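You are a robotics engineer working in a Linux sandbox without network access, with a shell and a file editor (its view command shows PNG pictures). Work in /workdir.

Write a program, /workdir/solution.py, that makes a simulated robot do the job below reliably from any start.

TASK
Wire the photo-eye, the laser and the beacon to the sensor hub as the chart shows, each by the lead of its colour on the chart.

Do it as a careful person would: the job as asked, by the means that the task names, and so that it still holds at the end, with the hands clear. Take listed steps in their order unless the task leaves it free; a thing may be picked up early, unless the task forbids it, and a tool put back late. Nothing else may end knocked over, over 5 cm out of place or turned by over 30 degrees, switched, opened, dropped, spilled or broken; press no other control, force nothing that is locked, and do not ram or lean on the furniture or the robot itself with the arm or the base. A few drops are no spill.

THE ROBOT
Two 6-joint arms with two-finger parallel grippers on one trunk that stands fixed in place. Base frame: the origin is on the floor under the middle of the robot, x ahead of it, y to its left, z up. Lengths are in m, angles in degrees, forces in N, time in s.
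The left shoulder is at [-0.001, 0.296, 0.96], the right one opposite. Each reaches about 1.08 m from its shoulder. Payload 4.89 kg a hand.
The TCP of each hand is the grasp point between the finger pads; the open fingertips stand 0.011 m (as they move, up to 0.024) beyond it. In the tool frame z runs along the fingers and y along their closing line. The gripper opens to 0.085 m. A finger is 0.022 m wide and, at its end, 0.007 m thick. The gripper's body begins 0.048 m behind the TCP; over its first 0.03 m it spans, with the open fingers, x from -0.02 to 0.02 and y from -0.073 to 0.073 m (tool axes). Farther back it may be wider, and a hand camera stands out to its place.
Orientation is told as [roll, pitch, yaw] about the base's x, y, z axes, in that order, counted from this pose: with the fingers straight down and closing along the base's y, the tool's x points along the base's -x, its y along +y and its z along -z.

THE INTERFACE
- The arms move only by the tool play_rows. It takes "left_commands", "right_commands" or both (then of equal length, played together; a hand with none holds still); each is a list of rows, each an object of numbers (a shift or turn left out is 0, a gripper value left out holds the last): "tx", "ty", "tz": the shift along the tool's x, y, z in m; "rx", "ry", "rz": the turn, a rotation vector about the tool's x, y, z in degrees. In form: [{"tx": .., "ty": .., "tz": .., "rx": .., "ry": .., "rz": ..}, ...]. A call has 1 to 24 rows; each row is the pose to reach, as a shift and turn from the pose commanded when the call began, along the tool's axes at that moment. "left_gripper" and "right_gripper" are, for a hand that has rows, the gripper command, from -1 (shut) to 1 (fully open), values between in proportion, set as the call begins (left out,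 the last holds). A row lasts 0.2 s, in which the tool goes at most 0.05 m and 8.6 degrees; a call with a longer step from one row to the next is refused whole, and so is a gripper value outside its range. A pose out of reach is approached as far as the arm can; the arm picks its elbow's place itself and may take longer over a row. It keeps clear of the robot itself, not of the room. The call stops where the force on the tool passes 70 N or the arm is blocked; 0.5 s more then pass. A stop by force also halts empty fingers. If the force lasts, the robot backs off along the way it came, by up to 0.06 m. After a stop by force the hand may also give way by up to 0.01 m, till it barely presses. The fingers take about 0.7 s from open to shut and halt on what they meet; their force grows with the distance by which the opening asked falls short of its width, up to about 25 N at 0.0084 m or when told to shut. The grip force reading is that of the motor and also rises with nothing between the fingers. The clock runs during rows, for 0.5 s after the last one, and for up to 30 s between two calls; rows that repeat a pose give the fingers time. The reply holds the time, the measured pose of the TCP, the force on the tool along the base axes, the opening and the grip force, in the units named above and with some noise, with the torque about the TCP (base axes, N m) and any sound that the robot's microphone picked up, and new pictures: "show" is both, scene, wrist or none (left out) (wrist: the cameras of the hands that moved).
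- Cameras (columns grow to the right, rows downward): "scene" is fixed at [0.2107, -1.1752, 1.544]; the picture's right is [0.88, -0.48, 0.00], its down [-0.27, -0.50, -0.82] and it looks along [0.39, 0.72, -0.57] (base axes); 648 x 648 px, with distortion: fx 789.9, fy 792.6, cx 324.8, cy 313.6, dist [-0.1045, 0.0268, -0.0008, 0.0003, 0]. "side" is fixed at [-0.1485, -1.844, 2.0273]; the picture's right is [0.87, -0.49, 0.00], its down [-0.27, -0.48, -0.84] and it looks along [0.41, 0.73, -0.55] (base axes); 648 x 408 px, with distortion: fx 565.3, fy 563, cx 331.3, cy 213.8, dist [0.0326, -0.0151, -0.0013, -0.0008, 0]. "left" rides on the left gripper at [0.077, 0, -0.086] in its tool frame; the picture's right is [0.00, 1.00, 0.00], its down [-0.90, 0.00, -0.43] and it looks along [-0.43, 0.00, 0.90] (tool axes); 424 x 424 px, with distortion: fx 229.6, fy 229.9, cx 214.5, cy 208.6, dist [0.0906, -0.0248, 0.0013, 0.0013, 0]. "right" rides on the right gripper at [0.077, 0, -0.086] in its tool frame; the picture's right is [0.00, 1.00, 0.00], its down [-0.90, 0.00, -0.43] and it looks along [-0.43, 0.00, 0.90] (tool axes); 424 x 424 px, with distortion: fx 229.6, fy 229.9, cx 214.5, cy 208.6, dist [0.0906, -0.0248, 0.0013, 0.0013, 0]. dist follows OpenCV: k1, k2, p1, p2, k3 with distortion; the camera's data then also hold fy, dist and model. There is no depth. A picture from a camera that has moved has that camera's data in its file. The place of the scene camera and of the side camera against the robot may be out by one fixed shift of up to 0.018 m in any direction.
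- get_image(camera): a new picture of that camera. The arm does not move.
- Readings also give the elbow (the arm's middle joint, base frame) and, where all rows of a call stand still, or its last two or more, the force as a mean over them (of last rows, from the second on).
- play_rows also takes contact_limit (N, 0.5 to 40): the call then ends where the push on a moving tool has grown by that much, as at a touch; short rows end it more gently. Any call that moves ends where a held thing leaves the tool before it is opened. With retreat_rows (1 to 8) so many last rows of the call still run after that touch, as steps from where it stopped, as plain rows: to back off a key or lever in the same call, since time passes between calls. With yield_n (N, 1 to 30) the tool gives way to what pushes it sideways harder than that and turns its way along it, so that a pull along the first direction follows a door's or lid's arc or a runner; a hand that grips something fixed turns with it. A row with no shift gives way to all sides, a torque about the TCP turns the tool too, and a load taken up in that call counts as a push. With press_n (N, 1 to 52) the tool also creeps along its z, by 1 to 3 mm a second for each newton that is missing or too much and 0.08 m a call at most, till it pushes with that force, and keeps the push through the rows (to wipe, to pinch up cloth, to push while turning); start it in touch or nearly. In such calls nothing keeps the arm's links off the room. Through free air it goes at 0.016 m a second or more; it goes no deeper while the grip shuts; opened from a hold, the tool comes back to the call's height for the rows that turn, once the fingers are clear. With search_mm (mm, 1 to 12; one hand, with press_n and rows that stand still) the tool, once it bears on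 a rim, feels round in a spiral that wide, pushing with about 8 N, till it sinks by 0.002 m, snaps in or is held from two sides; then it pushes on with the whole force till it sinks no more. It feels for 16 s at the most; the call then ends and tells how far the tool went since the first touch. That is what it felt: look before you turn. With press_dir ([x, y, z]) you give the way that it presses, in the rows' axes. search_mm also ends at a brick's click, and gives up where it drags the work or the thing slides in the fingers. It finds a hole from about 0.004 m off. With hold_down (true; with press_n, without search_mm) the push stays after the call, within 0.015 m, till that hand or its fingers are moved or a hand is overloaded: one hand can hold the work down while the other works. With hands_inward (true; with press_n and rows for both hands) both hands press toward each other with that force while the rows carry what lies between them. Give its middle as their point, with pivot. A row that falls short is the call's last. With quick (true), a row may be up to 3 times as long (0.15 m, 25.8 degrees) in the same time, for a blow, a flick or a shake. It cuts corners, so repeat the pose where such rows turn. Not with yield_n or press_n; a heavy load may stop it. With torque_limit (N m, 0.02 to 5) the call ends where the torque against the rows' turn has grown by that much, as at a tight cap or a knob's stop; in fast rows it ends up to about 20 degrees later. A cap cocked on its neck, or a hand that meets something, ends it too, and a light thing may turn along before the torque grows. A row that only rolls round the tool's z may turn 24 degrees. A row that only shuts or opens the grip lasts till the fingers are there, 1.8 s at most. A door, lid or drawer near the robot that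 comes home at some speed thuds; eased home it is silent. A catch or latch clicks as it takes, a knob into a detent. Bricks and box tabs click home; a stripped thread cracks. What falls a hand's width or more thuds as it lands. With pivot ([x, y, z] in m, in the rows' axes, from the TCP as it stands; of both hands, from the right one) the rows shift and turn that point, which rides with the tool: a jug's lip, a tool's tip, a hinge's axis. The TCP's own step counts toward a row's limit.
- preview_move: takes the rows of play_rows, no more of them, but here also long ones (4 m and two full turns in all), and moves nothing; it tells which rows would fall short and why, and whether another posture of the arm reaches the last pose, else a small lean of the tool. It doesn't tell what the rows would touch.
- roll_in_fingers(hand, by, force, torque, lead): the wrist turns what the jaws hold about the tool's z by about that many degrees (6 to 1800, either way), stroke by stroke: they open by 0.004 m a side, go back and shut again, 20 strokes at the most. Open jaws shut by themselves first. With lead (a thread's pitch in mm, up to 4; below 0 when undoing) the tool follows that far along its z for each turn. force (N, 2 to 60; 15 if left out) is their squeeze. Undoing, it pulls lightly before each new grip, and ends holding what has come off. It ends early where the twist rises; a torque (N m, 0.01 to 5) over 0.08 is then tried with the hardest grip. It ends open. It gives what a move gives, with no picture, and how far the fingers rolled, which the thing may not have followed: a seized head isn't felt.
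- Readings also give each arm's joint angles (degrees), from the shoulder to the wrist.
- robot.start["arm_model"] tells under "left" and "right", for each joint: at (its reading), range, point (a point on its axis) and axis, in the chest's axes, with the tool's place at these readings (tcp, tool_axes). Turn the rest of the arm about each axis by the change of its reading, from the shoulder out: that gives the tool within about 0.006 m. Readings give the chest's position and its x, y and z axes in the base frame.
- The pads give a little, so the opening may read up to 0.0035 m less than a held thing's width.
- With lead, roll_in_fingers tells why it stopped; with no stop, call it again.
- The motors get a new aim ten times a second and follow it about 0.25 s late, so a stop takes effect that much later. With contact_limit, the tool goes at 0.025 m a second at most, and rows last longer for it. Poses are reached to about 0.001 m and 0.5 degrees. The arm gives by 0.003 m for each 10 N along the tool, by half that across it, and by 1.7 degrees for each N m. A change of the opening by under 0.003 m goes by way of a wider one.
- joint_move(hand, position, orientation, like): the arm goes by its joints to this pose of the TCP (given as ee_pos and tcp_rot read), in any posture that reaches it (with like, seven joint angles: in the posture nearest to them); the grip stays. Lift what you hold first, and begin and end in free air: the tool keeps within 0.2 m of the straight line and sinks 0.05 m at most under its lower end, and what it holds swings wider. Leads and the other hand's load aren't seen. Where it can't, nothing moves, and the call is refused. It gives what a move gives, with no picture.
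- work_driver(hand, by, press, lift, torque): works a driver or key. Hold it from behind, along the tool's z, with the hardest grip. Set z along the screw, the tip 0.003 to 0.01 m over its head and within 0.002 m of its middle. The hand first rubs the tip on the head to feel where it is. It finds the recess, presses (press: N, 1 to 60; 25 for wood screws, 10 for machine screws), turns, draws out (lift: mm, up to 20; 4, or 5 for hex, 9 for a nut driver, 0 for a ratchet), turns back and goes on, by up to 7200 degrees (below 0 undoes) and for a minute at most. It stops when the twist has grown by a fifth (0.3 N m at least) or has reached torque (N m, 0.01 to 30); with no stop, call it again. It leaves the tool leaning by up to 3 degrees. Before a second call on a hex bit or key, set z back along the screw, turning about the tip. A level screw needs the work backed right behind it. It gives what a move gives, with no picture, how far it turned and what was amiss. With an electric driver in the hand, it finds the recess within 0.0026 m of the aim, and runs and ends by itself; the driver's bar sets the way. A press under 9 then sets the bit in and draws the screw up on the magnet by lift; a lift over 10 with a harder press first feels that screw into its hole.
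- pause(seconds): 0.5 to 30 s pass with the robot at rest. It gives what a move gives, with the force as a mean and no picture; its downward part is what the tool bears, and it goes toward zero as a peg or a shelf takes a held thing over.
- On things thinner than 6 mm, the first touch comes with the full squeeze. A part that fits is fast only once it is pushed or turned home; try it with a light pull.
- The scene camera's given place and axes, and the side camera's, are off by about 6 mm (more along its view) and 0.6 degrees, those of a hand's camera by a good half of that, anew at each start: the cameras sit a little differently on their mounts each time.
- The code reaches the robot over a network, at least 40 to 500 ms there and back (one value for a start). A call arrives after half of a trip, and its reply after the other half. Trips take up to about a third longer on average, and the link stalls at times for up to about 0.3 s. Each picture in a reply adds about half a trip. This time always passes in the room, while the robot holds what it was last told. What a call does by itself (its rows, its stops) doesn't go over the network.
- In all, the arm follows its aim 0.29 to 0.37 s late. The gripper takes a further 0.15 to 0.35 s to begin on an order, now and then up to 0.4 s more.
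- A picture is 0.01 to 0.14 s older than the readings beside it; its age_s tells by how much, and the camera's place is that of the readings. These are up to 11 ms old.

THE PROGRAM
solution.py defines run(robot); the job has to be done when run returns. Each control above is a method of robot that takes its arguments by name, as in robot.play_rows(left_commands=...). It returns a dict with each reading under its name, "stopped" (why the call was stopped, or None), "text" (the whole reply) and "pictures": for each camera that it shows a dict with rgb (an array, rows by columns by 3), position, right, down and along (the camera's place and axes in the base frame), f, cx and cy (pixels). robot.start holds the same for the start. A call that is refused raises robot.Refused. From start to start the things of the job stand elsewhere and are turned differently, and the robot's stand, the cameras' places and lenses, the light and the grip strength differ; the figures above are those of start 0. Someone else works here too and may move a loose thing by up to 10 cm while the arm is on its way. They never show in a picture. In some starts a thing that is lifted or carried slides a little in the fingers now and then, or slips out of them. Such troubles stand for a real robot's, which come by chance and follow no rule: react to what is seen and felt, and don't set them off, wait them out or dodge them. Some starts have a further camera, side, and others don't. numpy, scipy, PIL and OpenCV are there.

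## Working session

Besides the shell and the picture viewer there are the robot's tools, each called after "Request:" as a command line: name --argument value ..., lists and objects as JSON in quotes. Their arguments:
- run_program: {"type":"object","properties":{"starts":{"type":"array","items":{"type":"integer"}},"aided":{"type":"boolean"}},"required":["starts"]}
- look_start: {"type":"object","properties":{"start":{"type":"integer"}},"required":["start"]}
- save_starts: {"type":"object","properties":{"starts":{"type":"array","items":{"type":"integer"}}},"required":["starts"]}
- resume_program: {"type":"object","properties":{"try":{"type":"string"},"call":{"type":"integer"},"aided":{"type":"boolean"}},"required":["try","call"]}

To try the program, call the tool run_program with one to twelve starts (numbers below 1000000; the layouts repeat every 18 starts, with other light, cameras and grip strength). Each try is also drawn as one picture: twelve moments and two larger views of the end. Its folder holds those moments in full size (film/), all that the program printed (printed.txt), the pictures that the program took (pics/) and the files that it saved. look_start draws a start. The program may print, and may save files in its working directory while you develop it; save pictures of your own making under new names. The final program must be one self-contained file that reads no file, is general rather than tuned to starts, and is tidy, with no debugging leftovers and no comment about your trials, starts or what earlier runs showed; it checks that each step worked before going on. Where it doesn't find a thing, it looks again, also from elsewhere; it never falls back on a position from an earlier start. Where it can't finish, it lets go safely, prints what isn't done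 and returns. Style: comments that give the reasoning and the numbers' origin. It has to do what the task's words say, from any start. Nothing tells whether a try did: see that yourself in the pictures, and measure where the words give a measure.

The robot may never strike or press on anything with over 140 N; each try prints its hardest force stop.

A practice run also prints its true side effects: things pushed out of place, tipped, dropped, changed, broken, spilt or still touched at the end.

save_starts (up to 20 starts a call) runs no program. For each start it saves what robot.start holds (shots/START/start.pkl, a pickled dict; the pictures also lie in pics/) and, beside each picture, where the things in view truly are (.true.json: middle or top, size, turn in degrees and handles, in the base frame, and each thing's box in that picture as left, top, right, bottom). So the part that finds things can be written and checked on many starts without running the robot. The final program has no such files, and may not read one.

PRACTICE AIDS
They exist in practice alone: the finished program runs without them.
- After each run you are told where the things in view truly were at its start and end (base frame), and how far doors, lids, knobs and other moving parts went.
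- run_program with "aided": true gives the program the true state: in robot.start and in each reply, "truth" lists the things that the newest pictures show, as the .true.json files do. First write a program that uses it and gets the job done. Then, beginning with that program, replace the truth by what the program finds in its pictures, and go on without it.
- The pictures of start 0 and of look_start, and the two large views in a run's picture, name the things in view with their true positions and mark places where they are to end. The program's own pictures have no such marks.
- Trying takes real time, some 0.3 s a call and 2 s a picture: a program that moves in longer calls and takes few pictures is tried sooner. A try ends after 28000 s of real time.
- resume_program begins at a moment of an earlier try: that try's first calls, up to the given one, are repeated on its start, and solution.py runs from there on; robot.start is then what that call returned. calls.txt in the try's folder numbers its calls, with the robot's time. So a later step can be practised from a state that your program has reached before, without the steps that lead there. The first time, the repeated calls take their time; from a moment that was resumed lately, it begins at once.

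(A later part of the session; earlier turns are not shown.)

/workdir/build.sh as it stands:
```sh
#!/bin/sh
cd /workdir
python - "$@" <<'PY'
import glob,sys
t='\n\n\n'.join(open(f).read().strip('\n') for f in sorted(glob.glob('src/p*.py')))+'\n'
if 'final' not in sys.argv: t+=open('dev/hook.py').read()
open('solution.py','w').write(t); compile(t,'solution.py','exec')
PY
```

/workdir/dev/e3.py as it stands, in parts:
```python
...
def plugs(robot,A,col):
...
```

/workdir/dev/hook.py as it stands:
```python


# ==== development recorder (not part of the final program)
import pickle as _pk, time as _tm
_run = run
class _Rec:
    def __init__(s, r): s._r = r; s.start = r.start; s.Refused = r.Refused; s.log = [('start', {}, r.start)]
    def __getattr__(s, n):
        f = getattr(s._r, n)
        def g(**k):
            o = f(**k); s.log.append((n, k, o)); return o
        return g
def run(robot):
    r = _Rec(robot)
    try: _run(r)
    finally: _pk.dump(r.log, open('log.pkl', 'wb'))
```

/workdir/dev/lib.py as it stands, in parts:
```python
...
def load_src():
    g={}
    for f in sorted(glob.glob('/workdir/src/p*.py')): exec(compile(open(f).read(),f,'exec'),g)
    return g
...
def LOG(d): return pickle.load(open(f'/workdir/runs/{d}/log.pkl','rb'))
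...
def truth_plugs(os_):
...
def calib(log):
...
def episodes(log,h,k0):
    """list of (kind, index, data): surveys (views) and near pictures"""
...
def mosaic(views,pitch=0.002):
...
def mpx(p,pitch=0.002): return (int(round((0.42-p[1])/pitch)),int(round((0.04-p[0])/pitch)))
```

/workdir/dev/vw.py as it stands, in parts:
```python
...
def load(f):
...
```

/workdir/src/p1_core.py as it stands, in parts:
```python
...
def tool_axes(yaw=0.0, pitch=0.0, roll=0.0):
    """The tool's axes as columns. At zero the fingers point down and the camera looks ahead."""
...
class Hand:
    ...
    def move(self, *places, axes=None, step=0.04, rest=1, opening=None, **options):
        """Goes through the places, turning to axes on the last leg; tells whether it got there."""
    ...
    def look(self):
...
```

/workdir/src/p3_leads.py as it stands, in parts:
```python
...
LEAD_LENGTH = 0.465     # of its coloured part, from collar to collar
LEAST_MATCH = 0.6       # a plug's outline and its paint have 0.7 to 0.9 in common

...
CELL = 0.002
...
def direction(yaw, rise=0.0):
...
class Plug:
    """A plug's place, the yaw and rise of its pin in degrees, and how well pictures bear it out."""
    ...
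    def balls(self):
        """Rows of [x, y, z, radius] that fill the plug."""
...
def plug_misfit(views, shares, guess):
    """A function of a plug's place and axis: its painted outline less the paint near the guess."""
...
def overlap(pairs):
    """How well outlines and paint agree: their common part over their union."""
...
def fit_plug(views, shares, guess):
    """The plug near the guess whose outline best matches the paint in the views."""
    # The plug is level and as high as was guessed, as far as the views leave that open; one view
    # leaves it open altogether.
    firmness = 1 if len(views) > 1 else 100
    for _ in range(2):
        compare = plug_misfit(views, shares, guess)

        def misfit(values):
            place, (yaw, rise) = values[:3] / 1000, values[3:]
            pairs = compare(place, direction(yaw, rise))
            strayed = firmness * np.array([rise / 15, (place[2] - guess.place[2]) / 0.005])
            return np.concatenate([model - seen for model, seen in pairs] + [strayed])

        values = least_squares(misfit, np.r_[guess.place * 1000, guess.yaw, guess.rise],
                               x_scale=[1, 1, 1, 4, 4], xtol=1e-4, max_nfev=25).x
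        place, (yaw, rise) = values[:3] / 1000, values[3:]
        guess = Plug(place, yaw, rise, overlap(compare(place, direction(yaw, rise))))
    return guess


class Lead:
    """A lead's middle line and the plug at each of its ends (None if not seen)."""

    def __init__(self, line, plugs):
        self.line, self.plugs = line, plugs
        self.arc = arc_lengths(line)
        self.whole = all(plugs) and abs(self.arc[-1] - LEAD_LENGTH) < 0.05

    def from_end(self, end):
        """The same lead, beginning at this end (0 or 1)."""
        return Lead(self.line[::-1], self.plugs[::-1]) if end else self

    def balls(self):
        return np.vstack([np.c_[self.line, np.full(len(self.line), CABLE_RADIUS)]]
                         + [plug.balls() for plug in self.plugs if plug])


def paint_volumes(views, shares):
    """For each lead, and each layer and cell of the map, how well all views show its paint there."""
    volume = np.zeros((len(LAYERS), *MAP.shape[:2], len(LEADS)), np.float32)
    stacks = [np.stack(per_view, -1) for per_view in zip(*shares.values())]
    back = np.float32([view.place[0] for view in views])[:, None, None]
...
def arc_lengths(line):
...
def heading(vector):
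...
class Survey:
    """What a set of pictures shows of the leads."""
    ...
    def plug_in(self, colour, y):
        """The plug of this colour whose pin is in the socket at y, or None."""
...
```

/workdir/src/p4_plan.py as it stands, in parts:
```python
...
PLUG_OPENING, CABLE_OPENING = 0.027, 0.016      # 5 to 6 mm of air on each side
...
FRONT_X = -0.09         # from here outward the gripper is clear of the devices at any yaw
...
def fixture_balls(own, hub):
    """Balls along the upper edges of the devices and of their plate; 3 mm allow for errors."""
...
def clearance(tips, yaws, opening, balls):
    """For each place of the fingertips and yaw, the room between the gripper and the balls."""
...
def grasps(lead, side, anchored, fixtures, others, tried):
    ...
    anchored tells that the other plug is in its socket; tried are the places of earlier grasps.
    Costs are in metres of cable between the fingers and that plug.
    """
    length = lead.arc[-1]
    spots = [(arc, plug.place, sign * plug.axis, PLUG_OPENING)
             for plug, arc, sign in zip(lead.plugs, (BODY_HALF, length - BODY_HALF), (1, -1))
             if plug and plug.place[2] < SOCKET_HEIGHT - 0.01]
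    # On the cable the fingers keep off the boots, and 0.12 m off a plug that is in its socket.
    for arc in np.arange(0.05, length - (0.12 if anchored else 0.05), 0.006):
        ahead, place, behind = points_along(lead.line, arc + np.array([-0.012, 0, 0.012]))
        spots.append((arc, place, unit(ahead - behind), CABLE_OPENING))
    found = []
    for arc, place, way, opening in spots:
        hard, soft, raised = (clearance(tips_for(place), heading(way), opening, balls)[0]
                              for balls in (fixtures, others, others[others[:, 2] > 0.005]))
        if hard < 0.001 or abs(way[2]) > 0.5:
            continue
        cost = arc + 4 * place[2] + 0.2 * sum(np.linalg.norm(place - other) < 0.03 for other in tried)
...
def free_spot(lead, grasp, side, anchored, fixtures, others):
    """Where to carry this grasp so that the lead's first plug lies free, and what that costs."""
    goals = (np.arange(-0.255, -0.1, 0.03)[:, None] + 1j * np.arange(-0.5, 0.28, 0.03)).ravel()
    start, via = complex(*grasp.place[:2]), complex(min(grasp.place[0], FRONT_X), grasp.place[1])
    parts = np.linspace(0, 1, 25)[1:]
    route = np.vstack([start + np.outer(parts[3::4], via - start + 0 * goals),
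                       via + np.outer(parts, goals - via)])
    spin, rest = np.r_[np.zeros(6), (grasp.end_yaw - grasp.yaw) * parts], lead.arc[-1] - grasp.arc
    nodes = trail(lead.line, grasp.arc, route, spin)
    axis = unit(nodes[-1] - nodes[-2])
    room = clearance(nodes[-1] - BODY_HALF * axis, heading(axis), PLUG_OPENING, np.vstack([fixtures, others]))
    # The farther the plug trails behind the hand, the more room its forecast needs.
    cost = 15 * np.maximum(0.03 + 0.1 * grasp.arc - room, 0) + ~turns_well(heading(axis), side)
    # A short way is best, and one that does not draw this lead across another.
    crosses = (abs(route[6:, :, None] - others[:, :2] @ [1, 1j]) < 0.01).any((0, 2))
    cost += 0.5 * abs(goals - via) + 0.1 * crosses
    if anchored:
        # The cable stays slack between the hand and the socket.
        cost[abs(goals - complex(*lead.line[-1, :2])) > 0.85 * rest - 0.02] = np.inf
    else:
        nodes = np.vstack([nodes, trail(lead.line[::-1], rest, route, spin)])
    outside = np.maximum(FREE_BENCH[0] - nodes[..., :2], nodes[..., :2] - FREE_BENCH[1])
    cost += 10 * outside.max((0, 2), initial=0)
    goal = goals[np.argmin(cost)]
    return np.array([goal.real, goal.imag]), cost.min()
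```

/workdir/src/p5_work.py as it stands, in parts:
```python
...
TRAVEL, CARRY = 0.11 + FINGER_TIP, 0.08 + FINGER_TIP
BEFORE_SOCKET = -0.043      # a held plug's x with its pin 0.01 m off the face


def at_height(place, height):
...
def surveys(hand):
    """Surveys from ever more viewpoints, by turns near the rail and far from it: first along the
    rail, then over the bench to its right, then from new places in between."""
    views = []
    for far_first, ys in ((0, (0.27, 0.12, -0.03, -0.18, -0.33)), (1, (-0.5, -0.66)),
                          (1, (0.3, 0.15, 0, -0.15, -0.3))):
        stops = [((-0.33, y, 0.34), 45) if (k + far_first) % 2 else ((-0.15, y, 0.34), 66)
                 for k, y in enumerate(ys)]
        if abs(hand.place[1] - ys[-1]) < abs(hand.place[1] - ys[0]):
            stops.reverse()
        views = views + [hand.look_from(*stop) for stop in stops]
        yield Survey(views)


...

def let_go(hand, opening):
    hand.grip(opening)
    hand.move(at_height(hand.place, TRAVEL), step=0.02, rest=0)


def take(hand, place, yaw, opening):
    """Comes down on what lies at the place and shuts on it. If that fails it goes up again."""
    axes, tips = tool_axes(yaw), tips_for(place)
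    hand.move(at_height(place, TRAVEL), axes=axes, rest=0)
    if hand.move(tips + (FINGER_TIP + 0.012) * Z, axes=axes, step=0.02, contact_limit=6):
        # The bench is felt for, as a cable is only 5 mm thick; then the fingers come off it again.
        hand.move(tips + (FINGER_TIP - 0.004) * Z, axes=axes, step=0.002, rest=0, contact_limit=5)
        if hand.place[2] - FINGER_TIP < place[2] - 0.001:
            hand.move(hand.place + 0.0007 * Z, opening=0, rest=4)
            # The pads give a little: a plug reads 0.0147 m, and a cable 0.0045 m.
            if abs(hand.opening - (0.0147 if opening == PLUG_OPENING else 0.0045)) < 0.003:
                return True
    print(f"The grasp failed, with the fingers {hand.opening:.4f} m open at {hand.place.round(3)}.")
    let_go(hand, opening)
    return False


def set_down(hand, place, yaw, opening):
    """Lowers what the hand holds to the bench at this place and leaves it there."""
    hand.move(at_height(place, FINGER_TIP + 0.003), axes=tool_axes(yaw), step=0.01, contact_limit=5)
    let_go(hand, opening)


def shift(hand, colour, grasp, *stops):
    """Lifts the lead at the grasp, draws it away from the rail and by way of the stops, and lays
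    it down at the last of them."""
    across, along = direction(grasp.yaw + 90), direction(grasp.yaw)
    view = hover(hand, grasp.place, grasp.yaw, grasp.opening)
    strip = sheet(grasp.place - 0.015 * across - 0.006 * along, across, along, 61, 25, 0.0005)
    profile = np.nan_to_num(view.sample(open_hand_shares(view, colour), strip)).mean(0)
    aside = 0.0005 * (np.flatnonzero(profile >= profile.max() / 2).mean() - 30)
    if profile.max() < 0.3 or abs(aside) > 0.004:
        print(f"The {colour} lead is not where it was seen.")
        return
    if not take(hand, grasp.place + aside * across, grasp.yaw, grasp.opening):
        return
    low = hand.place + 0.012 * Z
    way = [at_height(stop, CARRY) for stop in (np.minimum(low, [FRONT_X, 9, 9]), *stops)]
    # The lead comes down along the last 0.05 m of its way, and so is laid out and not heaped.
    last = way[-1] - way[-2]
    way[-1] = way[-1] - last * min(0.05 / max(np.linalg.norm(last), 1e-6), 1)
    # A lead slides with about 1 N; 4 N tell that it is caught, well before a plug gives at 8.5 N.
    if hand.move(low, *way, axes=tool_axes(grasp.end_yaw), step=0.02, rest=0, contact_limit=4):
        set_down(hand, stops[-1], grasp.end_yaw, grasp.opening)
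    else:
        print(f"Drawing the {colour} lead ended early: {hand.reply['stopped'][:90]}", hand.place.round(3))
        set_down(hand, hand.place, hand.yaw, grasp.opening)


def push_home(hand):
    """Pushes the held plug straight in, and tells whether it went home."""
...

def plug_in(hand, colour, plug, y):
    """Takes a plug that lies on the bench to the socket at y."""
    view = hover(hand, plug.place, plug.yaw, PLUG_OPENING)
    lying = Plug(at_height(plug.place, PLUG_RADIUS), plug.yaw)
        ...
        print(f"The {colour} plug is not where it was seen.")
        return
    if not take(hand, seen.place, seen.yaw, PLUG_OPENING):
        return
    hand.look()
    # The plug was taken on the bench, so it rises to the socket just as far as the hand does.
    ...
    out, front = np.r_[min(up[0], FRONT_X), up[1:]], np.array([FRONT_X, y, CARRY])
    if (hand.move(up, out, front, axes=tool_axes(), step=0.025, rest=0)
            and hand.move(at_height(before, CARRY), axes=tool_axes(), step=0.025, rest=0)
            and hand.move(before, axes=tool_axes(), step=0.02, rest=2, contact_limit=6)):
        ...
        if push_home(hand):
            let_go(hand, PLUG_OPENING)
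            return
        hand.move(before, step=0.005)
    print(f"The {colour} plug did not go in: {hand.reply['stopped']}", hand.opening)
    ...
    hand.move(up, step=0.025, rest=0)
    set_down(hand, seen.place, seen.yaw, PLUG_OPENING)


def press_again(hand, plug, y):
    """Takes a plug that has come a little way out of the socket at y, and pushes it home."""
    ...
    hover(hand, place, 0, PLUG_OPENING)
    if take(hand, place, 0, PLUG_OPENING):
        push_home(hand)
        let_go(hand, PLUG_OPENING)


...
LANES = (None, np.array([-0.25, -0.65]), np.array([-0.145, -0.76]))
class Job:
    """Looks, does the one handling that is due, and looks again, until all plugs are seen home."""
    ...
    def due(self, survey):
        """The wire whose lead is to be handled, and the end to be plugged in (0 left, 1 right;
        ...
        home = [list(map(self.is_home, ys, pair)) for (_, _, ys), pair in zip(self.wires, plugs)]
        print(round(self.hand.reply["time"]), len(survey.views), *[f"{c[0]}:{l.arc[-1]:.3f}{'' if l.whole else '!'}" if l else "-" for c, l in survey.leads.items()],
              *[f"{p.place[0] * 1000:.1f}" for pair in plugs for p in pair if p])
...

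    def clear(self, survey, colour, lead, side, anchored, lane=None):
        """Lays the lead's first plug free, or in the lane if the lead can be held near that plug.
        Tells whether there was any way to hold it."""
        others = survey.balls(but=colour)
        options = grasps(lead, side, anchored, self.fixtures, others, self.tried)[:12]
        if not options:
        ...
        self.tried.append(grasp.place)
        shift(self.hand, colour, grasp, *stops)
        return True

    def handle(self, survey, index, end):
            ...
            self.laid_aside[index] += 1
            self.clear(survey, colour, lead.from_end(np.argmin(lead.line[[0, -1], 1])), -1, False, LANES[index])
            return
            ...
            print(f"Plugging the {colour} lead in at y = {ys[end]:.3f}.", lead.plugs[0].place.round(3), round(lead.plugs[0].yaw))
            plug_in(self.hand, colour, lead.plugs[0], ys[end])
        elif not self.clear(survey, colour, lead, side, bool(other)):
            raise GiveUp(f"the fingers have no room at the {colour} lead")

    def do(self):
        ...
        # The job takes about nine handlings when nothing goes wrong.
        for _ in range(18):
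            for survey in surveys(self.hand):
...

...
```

```bash
cd /workdir/dev && cat > t9.py <<'EOF'
from lib import *
import lib
from multiprocessing import Pool
G=fit_plug.__globals__; G['LEAST_MATCH']=0.3
def one(d):
    log=LOG(d); h,own,hub,k0=calib(log); E=episodes(log,h,k0); S=[e[1] for e in E if e[0]=='survey']; out=[]
    for n,vs in enumerate(S):
        T=truth_plugs([v.o for v in vs]); s=Survey(vs)
        for c,L in s.leads.items():
            if not L: continue
            P=np.array([(np.array(t['centre'])-h.origin)@h.frame for t in T if t['name'].startswith(c)]).reshape(-1,3)
            for p in L.plugs:
                if p:
                    e=P-(p.place+0.0055*p.axis); e=e[np.argmin(np.linalg.norm(e,axis=1))] if len(e) else np.ones(3)
                    nv=len(plug_misfit(vs,s.shares[c],p)(p.place,p.axis))
                    out.append((d[-3:],n,c,len(vs),nv,L.arc[-1],p.place,p.rise,p.match,e))
    return out
if __name__=='__main__':
    import os
    with Pool(2) as p: R=sum(p.map(one,[os.path.basename(x) for x in sys.argv[1:]]),[])
    pickle.dump(R,open('t9.pkl','wb'))
EOF
time python t9.py ../runs/009_start{202,207,204,200,205,214}; python - <<'EOF'
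import pickle,numpy as np
R=pickle.load(open('/workdir/dev/t9.pkl','rb'))
good=[r for r in R if np.linalg.norm(r[-1])<0.004]; bad=[r for r in R if np.linalg.norm(r[-1])>=0.004]
print(len(good),np.percentile([r[8] for r in good],[0,1,2,5,10,50,90]).round(2))
for r in good:
    if r[8]<0.7: print('good',r[:5],round(r[5],3),r[6].round(3),round(r[7]),round(r[8],2))
for r in bad:
    if r[8]>0.5: print('bad',r[:5],round(r[5],3),r[6].round(3),round(r[7]),round(r[8],2),r[9].round(3))
EOF
```

```text
409 [0.68 0.69 0.71 0.72 0.74 0.82 0.85]
good ('202', 0, 'orange', 5, 4) 0.468 [-0.03   0.135  0.007] 1 0.68
good ('202', 1, 'orange', 5, 4) 0.474 [-0.03   0.135  0.007] 1 0.68
good ('202', 5, 'green', 12, 6) 0.472 [-0.179 -0.214  0.008] 7 0.68
good ('202', 6, 'green', 12, 6) 0.478 [-0.182 -0.216  0.007] 7 0.68
good ('204', 1, 'yellow', 7, 3) 0.468 [-0.211 -0.334  0.008] 3 0.69
good ('200', 0, 'orange', 5, 4) 0.472 [-0.054  0.124  0.008] 0 0.7
good ('200', 1, 'orange', 5, 4) 0.472 [-0.054  0.124  0.008] 0 0.69
bad ('202', 2, 'orange', 5, 1) 0.382 [-0.267 -0.326  0.015] -5 0.84 [ 0.002 -0.002 -0.007]
bad ('202', 2, 'orange', 5, 2) 0.382 [ 0.004 -0.448  0.002] 3 0.57 [0.061 0.021 0.005]
bad ('202', 3, 'orange', 5, 1) 0.382 [-0.267 -0.327  0.013] -6 0.84 [ 0.002 -0.001 -0.005]
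bad ('202', 3, 'orange', 5, 2) 0.382 [ 0.004 -0.448  0.002] 1 0.57 [0.061 0.022 0.006]
bad ('202', 4, 'orange', 7, 4) 0.384 [ 0.005 -0.446  0.005] 6 0.57 [0.06  0.019 0.002]
bad ('202', 5, 'orange', 12, 2) 0.372 [-0.299 -0.201  0.028] -15 0.83 [ 0.002 -0.001 -0.019]
bad ('202', 5, 'orange', 12, 6) 0.372 [ 0.004 -0.348  0.009] 10 0.61 [ 0.062 -0.056 -0.002]
bad ('202', 6, 'orange', 12, 6) 0.36 [ 0.004 -0.345  0.009] 10 0.61 [ 0.064 -0.057 -0.002]
bad ('202', 7, 'green', 5, 3) 0.464 [-0.184 -0.208  0.009] 13 0.74 [-0.001 -0.005 -0.002]
bad ('202', 7, 'orange', 5, 1) 0.476 [-0.292 -0.178  0.024] -2 0.8 [ 0.002  0.001 -0.016]
bad ('202', 11, 'orange', 5, 1) 0.472 [-0.253 -0.231  0.017] 0 0.83 [ 0.003 -0.002 -0.009]
bad ('202', 12, 'orange', 5, 1) 0.476 [-0.259 -0.239  0.015] 1 0.83 [ 0.002 -0.001 -0.008]
bad ('202', 13, 'orange', 5, 1) 0.474 [-0.258 -0.231  0.017] -1 0.83 [ 0.003 -0.002 -0.011]
bad ('202', 14, 'orange', 5, 1) 0.472 [-0.286 -0.228  0.018] -1 0.84 [ 0.002 -0.002 -0.01 ]
bad ('202', 15, 'orange', 5, 1) 0.47 [-0.252 -0.267  0.02 ] 3 0.82 [ 0.003 -0.004 -0.013]
bad ('202', 16, 'orange', 5, 1) 0.473 [-0.297 -0.228  0.015] -2 0.86 [ 0.001 -0.001 -0.007]
bad ('207', 9, 'orange', 12, 3) 0.254 [-0.266 -0.035  0.02 ] -11 0.61 [-0.104 -0.046 -0.117]
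bad ('207', 10, 'orange', 12, 3) 0.25 [-0.255 -0.036  0.023] -12 0.56 [-0.114 -0.044 -0.119]
bad ('207', 11, 'orange', 12, 3) 0.252 [-0.264 -0.022  0.025] -13 0.59 [-0.101 -0.039 -0.129]
bad ('207', 12, 'orange', 12, 3) 0.246 [-0.256 -0.014  0.023] -12 0.57 [-0.112 -0.027 -0.131]
bad ('207', 13, 'orange', 12, 3) 0.25 [-0.267 -0.01   0.021] -9 0.62 [-0.103 -0.032 -0.129]
bad ('207', 14, 'orange', 12, 3) 0.252 [-0.268 -0.01   0.022] -7 0.62 [-0.102 -0.032 -0.13 ]
bad ('207', 15, 'orange', 12, 3) 0.248 [-0.264 -0.011  0.02 ] -12 0.6 [-0.106 -0.032 -0.128]
bad ('207', 16, 'orange', 12, 3) 0.244 [-0.266 -0.002  0.022] -10 0.6 [-0.103 -0.023 -0.134]
bad ('207', 17, 'orange', 12, 3) 0.248 [-0.264 -0.003  0.021] -12 0.59 [-0.106 -0.023 -0.133]
bad ('204', 2, 'yellow', 5, 2) 0.466 [-0.21  -0.334  0.009] 17 0.7 [-0.002  0.002 -0.004]
bad ('204', 3, 'yellow', 5, 2) 0.462 [-0.203 -0.362  0.01 ] 25 0.65 [-0.001  0.002 -0.005]
bad ('204', 5, 'orange', 5, 1) 0.308 [-0.136 -0.6   -0.008] -26 0.56 [-0.009 -0.148  0.018]
bad ('204', 9, 'orange', 5, 1) 0.476 [-0.277 -0.279  0.018] 0 0.84 [ 0.    -0.003 -0.011]
bad ('200', 2, 'yellow', 5, 1) 0.47 [-0.196 -0.57   0.016] 6 0.84 [-0.001 -0.007 -0.01 ]
bad ('205', 3, 'orange', 5, 2) 0.308 [-0.11  -0.315  0.01 ] 3 0.74 [-0.001  0.    -0.004]
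bad ('205', 5, 'orange', 7, 3) 0.517 [-0.112 -0.323  0.007] -23 0.57 [0.001 0.018 0.001]
real	3m13.691s
user	5m48.118s
sys	0m6.828s
```

```bash
cd /workdir && cp -r src dev/src_009 && python - <<'EOF'
import re
def sub(f,a,b,n=1):
    t=open(f).read(); assert t.count(a)==n,(f,a,t.count(a)); open(f,'w').write(t.replace(a,b))
f='src/p3_leads.py'
sub(f,"LEAST_MATCH = 0.6       # a plug's outline and its paint have 0.7 to 0.9 in common",
      "LEAST_MATCH = 0.65      # a plug's outline has 0.7 to 0.9 in common with it, 0.6 with bare cable")
sub(f,"""        guess = Plug(place, yaw, rise, overlap(compare(place, direction(yaw, rise))))
""","""        pairs = compare(place, direction(yaw, rise))
        guess = Plug(place, yaw, rise, overlap(pairs) if len(pairs) >= min(len(views), 2) else 0)
""")
sub(f,'''    """A lead's middle line and the plug at each of its ends (None if not seen)."""

    def __init__(self, line, plugs):
        self.line, self.plugs = line, plugs
        self.arc = arc_lengths(line)
        self.whole = all(plugs) and abs(self.arc[-1] - LEAD_LENGTH) < 0.05

    def from_end(self, end):
        """The same lead, beginning at this end (0 or 1)."""
        return Lead(self.line[::-1], self.plugs[::-1]) if end else self
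''','''    """A lead's middle line and the plug at each of its ends (None if not seen).

    What the seen line lacks of a lead's length is taken to run straight on from its bare ends.
    """

    def __init__(self, seen, plugs):
        self.seen, self.plugs = seen, plugs
        lacking = LEAD_LENGTH - arc_lengths(seen)[-1]
        self.whole = all(plugs) and abs(lacking) < 0.05
        self.unseen = [0 if plug else max(lacking, 0) / plugs.count(None) for plug in plugs]
        before, after = (part[0] + np.outer(np.arange(CELL, length, CELL),
                                            direction(heading(part[0] - part[18])))
                         for part, length in zip((seen, seen[::-1]), self.unseen))
        self.line = np.vstack([before[::-1], seen, after])
        self.arc = arc_lengths(self.line)

    def from_end(self, end):
        """The same lead, beginning at this end (0 or 1)."""
        return Lead(self.seen[::-1], self.plugs[::-1]) if end else self
''')
f='src/p4_plan.py'
sub(f,"""    for arc in np.arange(0.05, length - (0.12 if anchored else 0.05), 0.006):
""","""    margins = np.maximum([0.05, 0.12 if anchored else 0.05], np.add(lead.unseen, 0.015))
    for arc in np.arange(margins[0], length - margins[1], 0.006):
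""")
sub(f,"""    cost += 0.5 * abs(goals - via) + 0.1 * crosses
    if anchored:
""","""    cost += 0.5 * abs(goals - via) + 0.1 * crosses
    landing = np.c_[goals.real, goals.imag, np.zeros(len(goals))]
    cost += 10 * np.maximum(0.01 - clearance(landing, grasp.end_yaw, PLUG_OPENING, others), 0)
    # A long piece that is pushed end on swings to where nobody can foretell.
    for end, length in ((0, grasp.arc), (-1, 0 if anchored else rest)):
        way = np.exp(1j * np.radians(heading(lead.line[end] - grasp.place)))
        cost += 5 * max(length - 0.06, 0) * np.maximum(((goals - via) / way).real, 0)
    if anchored:
""")
f='src/p5_work.py'
sub(f,'''    rail, then over the bench to its right, then from new places in between."""
    views = []
    for far_first, ys in ((0, (0.27, 0.12, -0.03, -0.18, -0.33)), (1, (-0.5, -0.66)),
                          (1, (0.3, 0.15, 0, -0.15, -0.3))):
        stops = [((-0.33, y, 0.34), 45) if (k + far_first) % 2 else ((-0.15, y, 0.34), 66)
                 for k, y in enumerate(ys)]
''','''    rail, then over the bench to its right, then from places that take in its front edge."""
    views = []
    for far_first, back, ys in ((0, 0, (0.27, 0.12, -0.03, -0.18, -0.33)), (1, 0, (-0.5, -0.66)),
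                                (1, 0.06, (0.3, 0.15, 0, -0.15, -0.3))):
        stops = [((-0.34 - back, y, 0.36), 46) if (k + far_first) % 2 else ((-0.15 - back, y, 0.36), 70)
                 for k, y in enumerate(ys)]
''')
sub(f,'''def let_go(hand, opening):
''','''def let_go(hand, opening=PLUG_OPENING):
''')
sub(f,'''def take(hand, place, yaw, opening):
    """Comes down on what lies at the place and shuts on it. If that fails it goes up again."""
''','''def take(hand, place, yaw, opening, widths):
    """Comes down on what lies at the place and shuts on it, which is to have one of these widths.
    If that fails it goes up again."""
''')
sub(f,'''            # The pads give a little: a plug reads 0.0147 m, and a cable 0.0045 m.
            if abs(hand.opening - (0.0147 if opening == PLUG_OPENING else 0.0045)) < 0.003:
''','''            if any(abs(hand.opening - width) < 0.003 for width in widths):
''')
sub(f,'''def set_down(hand, place, yaw, opening):''','''def set_down(hand, place, yaw):''')
sub(f,'''step=0.01, contact_limit=5)
    let_go(hand, opening)''','''step=0.01, contact_limit=5)
    let_go(hand)''')
sub(f,'''BEFORE_SOCKET = -0.043      # a held plug's x with its pin 0.01 m off the face
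''','''BEFORE_SOCKET = -0.043      # a held plug's x with its pin 0.01 m off the face
PLUG_HELD, CABLE_HELD = 0.0147, 0.0045      # the opening as it reads, since the pads give a little
''')
sub(f,'''def shift(hand, colour, grasp, *stops):
    """Lifts the lead at the grasp, draws it away from the rail and by way of the stops, and lays
    it down at the last of them."""
''','''def shift(hand, colour, grasp, stops, anchor):
    """Lifts the lead at the grasp, draws it away from the rail and by way of the stops, and lays
    it down at the last of them. anchor is its other plug, if that is in a socket."""
''')
sub(f,'''grasp.yaw, grasp.opening):
        return
    low = hand.place + 0.012 * Z
    way = [at_height(stop, CARRY) for stop in (np.minimum(low, [FRONT_X, 9, 9]), *stops)]
''','''grasp.yaw, grasp.opening, (CABLE_HELD, PLUG_HELD)):
        return
    low = hand.place + 0.012 * Z
    # Lifting takes up to 0.01 m of cable, which a lead that runs straight from its socket lacks.
    slack = 0.025 * direction(heading(anchor.place - low)) if anchor else 0
    way = [at_height(stop, CARRY) for stop in (np.minimum(low + slack, [FRONT_X, 9, 9]), *stops)]
''')
sub(f,"set_down(hand, stops[-1], grasp.end_yaw, grasp.opening)","set_down(hand, stops[-1], grasp.end_yaw)")
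sub(f,"set_down(hand, hand.place, hand.yaw, grasp.opening)","set_down(hand, hand.place, hand.yaw)")
sub(f,'''def plug_in(hand, colour, plug, y):
    """Takes a plug that lies on the bench to the socket at y."""
''','''def plug_in(hand, colour, plug, y, trailing):
    """Takes a plug that lies on the bench to the socket at y. trailing tells that the lead's other
    end is loose, and to the right."""
''')
sub(f,"seen.yaw, PLUG_OPENING):\n        return\n    hand.look()","seen.yaw, PLUG_OPENING, [PLUG_HELD]):\n        return\n    hand.look()")
sub(f,'''    if (hand.move(up, out, front, axes=tool_axes(), step=0.025, rest=0)
            and hand.move(at_height(before, CARRY)''','''    # A bent lead that slides over the bench straightens, and its end swings off the front edge.
    # So it is drawn along straight till its end is in place, and bent only on the way back.
    past = np.array([-0.12, y + 0.08, CARRY])
    if (hand.move(up, out, step=0.025, rest=0)
            and (not trailing or hand.move(past, axes=tool_axes(90), step=0.025, rest=0))
            and hand.move(front, axes=tool_axes(), step=0.025, rest=0)
            and hand.move(at_height(before, CARRY)''')
sub(f,"""            let_go(hand, PLUG_OPENING)
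            return
        hand.move(before""","""            let_go(hand)
            return
        hand.move(before""")
sub(f,"""        let_go(hand, PLUG_OPENING)
        return
    hand.move(at_h""","""        let_go(hand)
        return
    hand.move(at_h""")
sub(f,"set_down(hand, seen.place, seen.yaw, PLUG_OPENING)","set_down(hand, seen.place, seen.yaw)")
sub(f,"""    if take(hand, place, 0, PLUG_OPENING):
        push_home(hand)
        let_go(hand, PLUG_OPENING)""","""    if take(hand, place, 0, PLUG_OPENING, [PLUG_HELD]):
        push_home(hand)
        let_go(hand)""")
sub(f,"def clear(self, survey, colour, lead, side, anchored, lane=None):","def clear(self, survey, colour, lead, side, anchor=None, lane=None):")
sub(f,"        others = survey.balls(but=colour)\n","        others, anchored = survey.balls(but=colour), anchor is not None\n")
sub(f,"shift(self.hand, colour, grasp, *stops)","shift(self.hand, colour, grasp, stops, anchor)")
sub(f,"-1, False, LANES[index])","-1, lane=LANES[index])")
sub(f,"plug_in(self.hand, colour, lead.plugs[0], ys[end])","plug_in(self.hand, colour, lead.plugs[0], ys[end], not other)")
sub(f,"lead, side, bool(other)):","lead, side, other):")
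sub(f,"{l.arc[-1]:.3f}","{arc_lengths(l.seen)[-1]:.3f}")
sub(f,"range(18)","range(20)")
open('dev/hook.py','w').write('''

# ==== development recorder (not part of the final program)
import pickle as _pk, builtins as _b
_run = run; _lines = []
def print(*a): _lines.append(' '.join(map(str, a)))
class _Rec:
    def __init__(s, r): s._r = r; s.start = r.start; s.Refused = r.Refused; s.log = [('start', {}, r.start)]
    def __getattr__(s, n):
        f = getattr(s._r, n)
        def g(**k):
            o = f(**k); s.log.append((n, k, o)); return o
        return g
def run(robot):
    r = _Rec(robot)
    try: _run(r)
    finally:
        _pk.dump(r.log, open('log.pkl', 'wb')); open('full.txt', 'w').write('\\n'.join(_lines) + '\\n')
        _b.print(*[l.split()[0][:2] + l.split()[2][0] if l.split()[0] in ('Moving', 'Plugging', 'Pushing') else '[' + l[:70] + ']' for l in _lines if l[0].isupper()])
''')
EOF
./build.sh && cd dev && cat t4.py | head -30
```

```text
from lib import *
import time
CAL=pickle.load(open('/workdir/dev/cal007.pkl','rb')); ims=[]
own={'photo-eye':0.245,'laser':0.145,'beacon':-0.245}; hub=[(y,0) for y in (0.0275,-0.0175,-0.0625,-0.1075)]
import lib
G=Job.clear.__globals__
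for s,(o0,fr,err,ys) in CAL.items():
    P=pics(LOG(f'007_start{s}'))[-5:]; t0=time.time()
    views=[mkview(o,o0,fr,err) for o in P]; S=Survey(views); im=mosaic(views)
    def fake(hand,c,g,*stops):
        pts=[g.place,*stops]
        for a,b in zip(pts,pts[1:]): cv2.arrowedLine(im,mpx(a),mpx(b),{'yellow':(255,255,0),'green':(0,255,0),'orange':(255,0,0)}[c],1,tipLength=0.05)
    G['shift']=fake
    J=Job(None); J.fixtures=fixture_balls(own,hub); J.wires=[('e','yellow',[.245,-.0175]),('l','green',[.145,-.1075]),('b','orange',[.0275,-.245])]
    print(s); t0=time.time()
    J.handle(S,1,None); J.handle(S,2,None); print(time.time()-t0)
    ims.append(im)
vsheet(ims,3)
```

```bash
cd /workdir/dev && cat > plan.py <<'EOF'
# plan.py RUN:n RUN:n ...  : what the planner would do at these surveys
from lib import *
import os,time
G=Job.clear.__globals__; ims=[]
def ctx(d):
    f=f'/workdir/runs/{d}/ctx.pkl'; log=LOG(d)
    if not os.path.exists(f):
        h,own,hub,k0=calib(log); pickle.dump((h.origin,h.frame,h.camera_error,own,hub,k0),open(f,'wb'))
    class H: pass
    h=H(); h.origin,h.frame,h.camera_error,own,hub,k0=pickle.load(open(f,'rb')); h.reply={'time':0}
    return h,own,hub,[e[1] for e in episodes(log,h,k0) if e[0]=='survey']
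for a in sys.argv[1:]:
    d,ns=a.split(':'); h,own,hub,SS=ctx(d)
    for n in map(int,ns.split(',')):
        vs=SS[n]; S=Survey(vs); im=mosaic(vs[:7])
        def fake(hand,c,g,stops,anchor):
            pts=[g.place,*stops]
            for a,b in zip(pts,pts[1:]): cv2.arrowedLine(im,mpx(a),mpx(b),(0,0,255),1,tipLength=0.1)
        G['shift']=fake; G['plug_in']=lambda hand,c,p,y,t: cv2.circle(im,mpx(p.place),8,(0,0,255),1); G['press_again']=lambda *a:0
        J=Job(h); J.fixtures=fixture_balls(own,hub); y=sorted([y for y,_ in hub],reverse=True)
        J.wires=[('e','yellow',[own['photo-eye'],y[1]]),('l','green',[own['laser'],y[3]]),('b','orange',[y[0],own['beacon']])]
        print(d,n); due=J.due(S)
        for L in S.leads.values():
            if L:
                for p in L.line[::4]: cv2.circle(im,mpx(p),0,(0,0,0),1)
        if due: J.handle(S,*due)
        cv2.putText(im,f"{d[-3:]} {n}",(450,180),0,0.5,(255,255,255),1); ims.append(im)
vsheet(ims,3)
EOF
python plan.py 009_start202:1,5,10,11,17 009_start207:1,3,9,12 009_start198:1 009_start201:1 009_start205:8 | grep -v '^0 '
```

```text
009_start202 1
Moving the orange lead, held 0.40 m from its plug. [-0.03   0.085  0.003] 87 0.44 [-0.135  0.1  ]
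009_start202 5
Moving the orange lead, held 0.13 m from its plug. [-0.065 -0.295  0.003] -46 0.14 [-0.195 -0.41 ]
009_start202 10
Moving the orange lead, held 0.06 m from its plug. [-0.3   -0.202  0.003] 62 0.07 [-0.255 -0.17 ]
009_start202 11
Moving the orange lead, held 0.05 m from its plug. [-0.257 -0.196  0.003] -81 0.06 [-0.255 -0.2  ]
009_start202 17
Moving the orange lead, held 0.15 m from its plug. [-0.296 -0.06   0.003] 61 0.16 [-0.225  0.04 ]
009_start207 1
Moving the orange lead, held 0.08 m from its plug. [-0.04  -0.165  0.003] 69 0.11 [-0.225 -0.17 ]
009_start207 3
Moving the yellow lead, held 0.11 m from its plug. [-0.066  0.1    0.003] 73 0.12 [-0.165  0.13 ]
009_start207 9
Moving the orange lead, held 0.23 m from its plug. [-0.231 -0.032  0.027] 15 0.33 [-0.135 -0.08 ]
009_start207 12
Moving the orange lead, held 0.23 m from its plug. [-0.228 -0.012  0.028] 11 0.35 [-0.135 -0.08 ]
009_start198 1
Moving the orange lead, held 0.13 m from its plug. [-0.026 -0.167  0.003] 86 0.2 [-0.135 -0.05 ]
009_start201 1
Moving the orange lead, held 0.18 m from its plug. [-0.027 -0.164  0.003] 88 0.22 [-0.255  0.01 ]
009_start205 8
Moving the orange lead, held 0.05 m from its plug. [-0.054 -0.261  0.008] -34 0.12 [-0.105 -0.26 ]
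```

View /workdir/view/a.png

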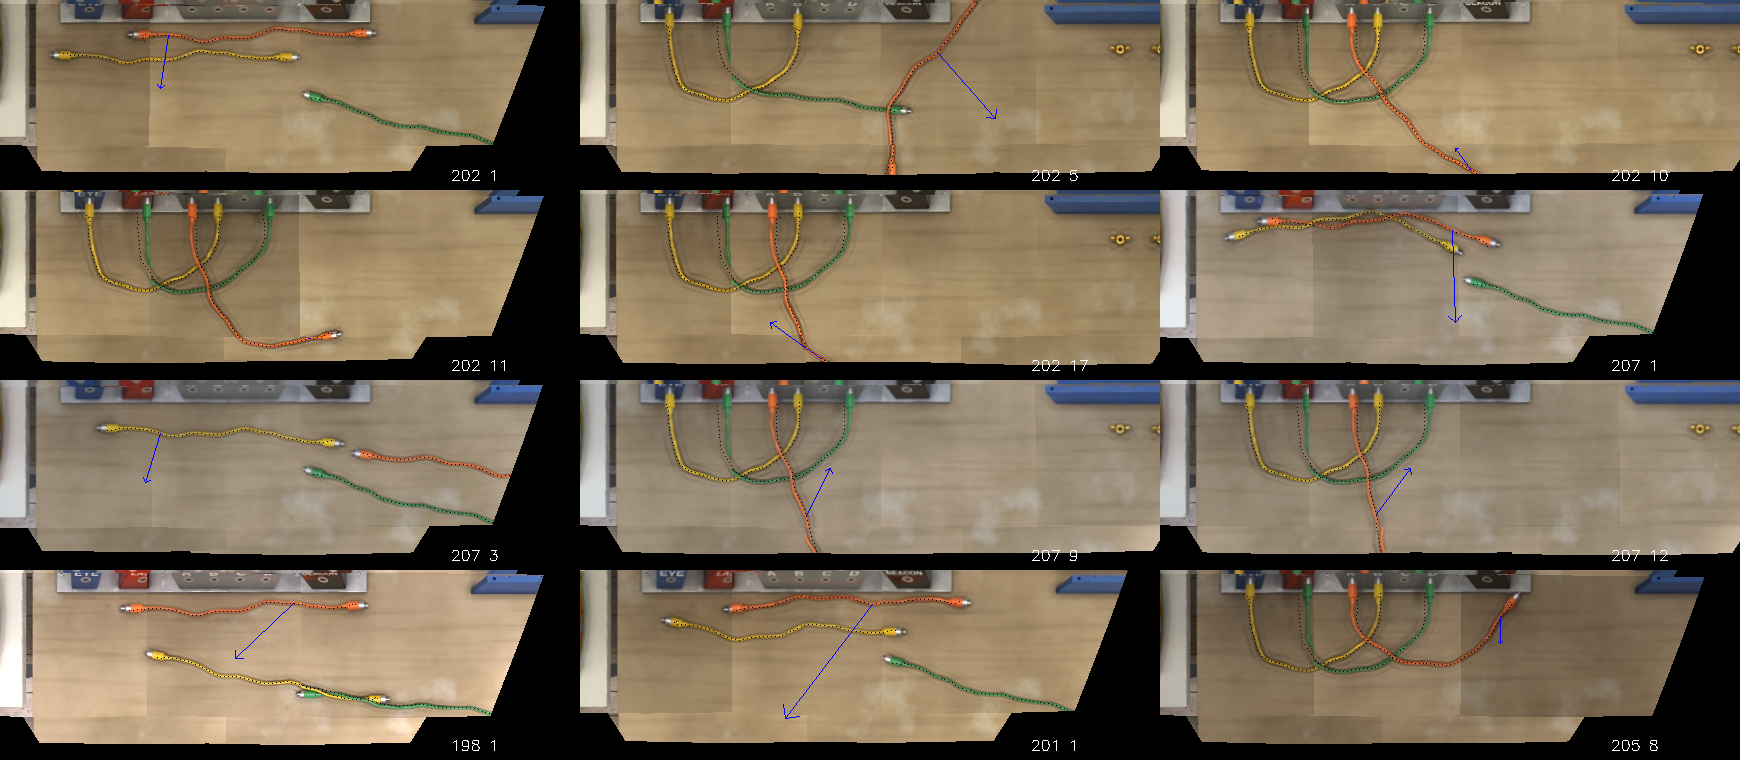

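```bash
cd /workdir && cat > dev/ed.py <<'EOF'
def sub(f,a,b,n=1):
    f='/workdir/src/'+{1:'p1_core',2:'p2_coarse',3:'p3_leads',4:'p4_plan',5:'p5_work'}[f]+'.py'
    t=open(f).read(); assert t.count(a)==n,(f,a,t.count(a)); open(f,'w').write(t.replace(a,b))
EOF
cd dev && python - <<'EOF'
from ed import sub
sub(4,"""    cost += 0.5 * abs(goals - via) + 0.1 * crosses
""","""    # From a socket the cable springs back, unless it is laid in its bow, 0.17 m from the faces.
    aim = complex(-0.17, lead.line[-1, 1] + side * (rest - 0.13)) if anchored else via
    cost += 0.5 * abs(goals - aim) + 0.1 * crosses
""")
EOF
python plan.py 009_start202:10,11,17 009_start207:9 009_start205:8 | grep -v '^0 '; cd .. && ./build.sh
```

```text
009_start202 10
Moving the orange lead, held 0.06 m from its plug. [-0.3   -0.202  0.003] 62 0.07 [-0.165 -0.23 ]
009_start202 11
Moving the orange lead, held 0.05 m from its plug. [-0.257 -0.196  0.003] -81 0.06 [-0.165 -0.26 ]
009_start202 17
Moving the orange lead, held 0.15 m from its plug. [-0.296 -0.06   0.003] 61 0.16 [-0.225  0.04 ]
009_start207 9
Moving the orange lead, held 0.23 m from its plug. [-0.231 -0.032  0.027] 15 0.33 [-0.135 -0.08 ]
009_start205 8
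Moving the orange lead, held 0.05 m from its plug. [-0.054 -0.261  0.008] -34 0.12 [-0.165 -0.26 ]
```

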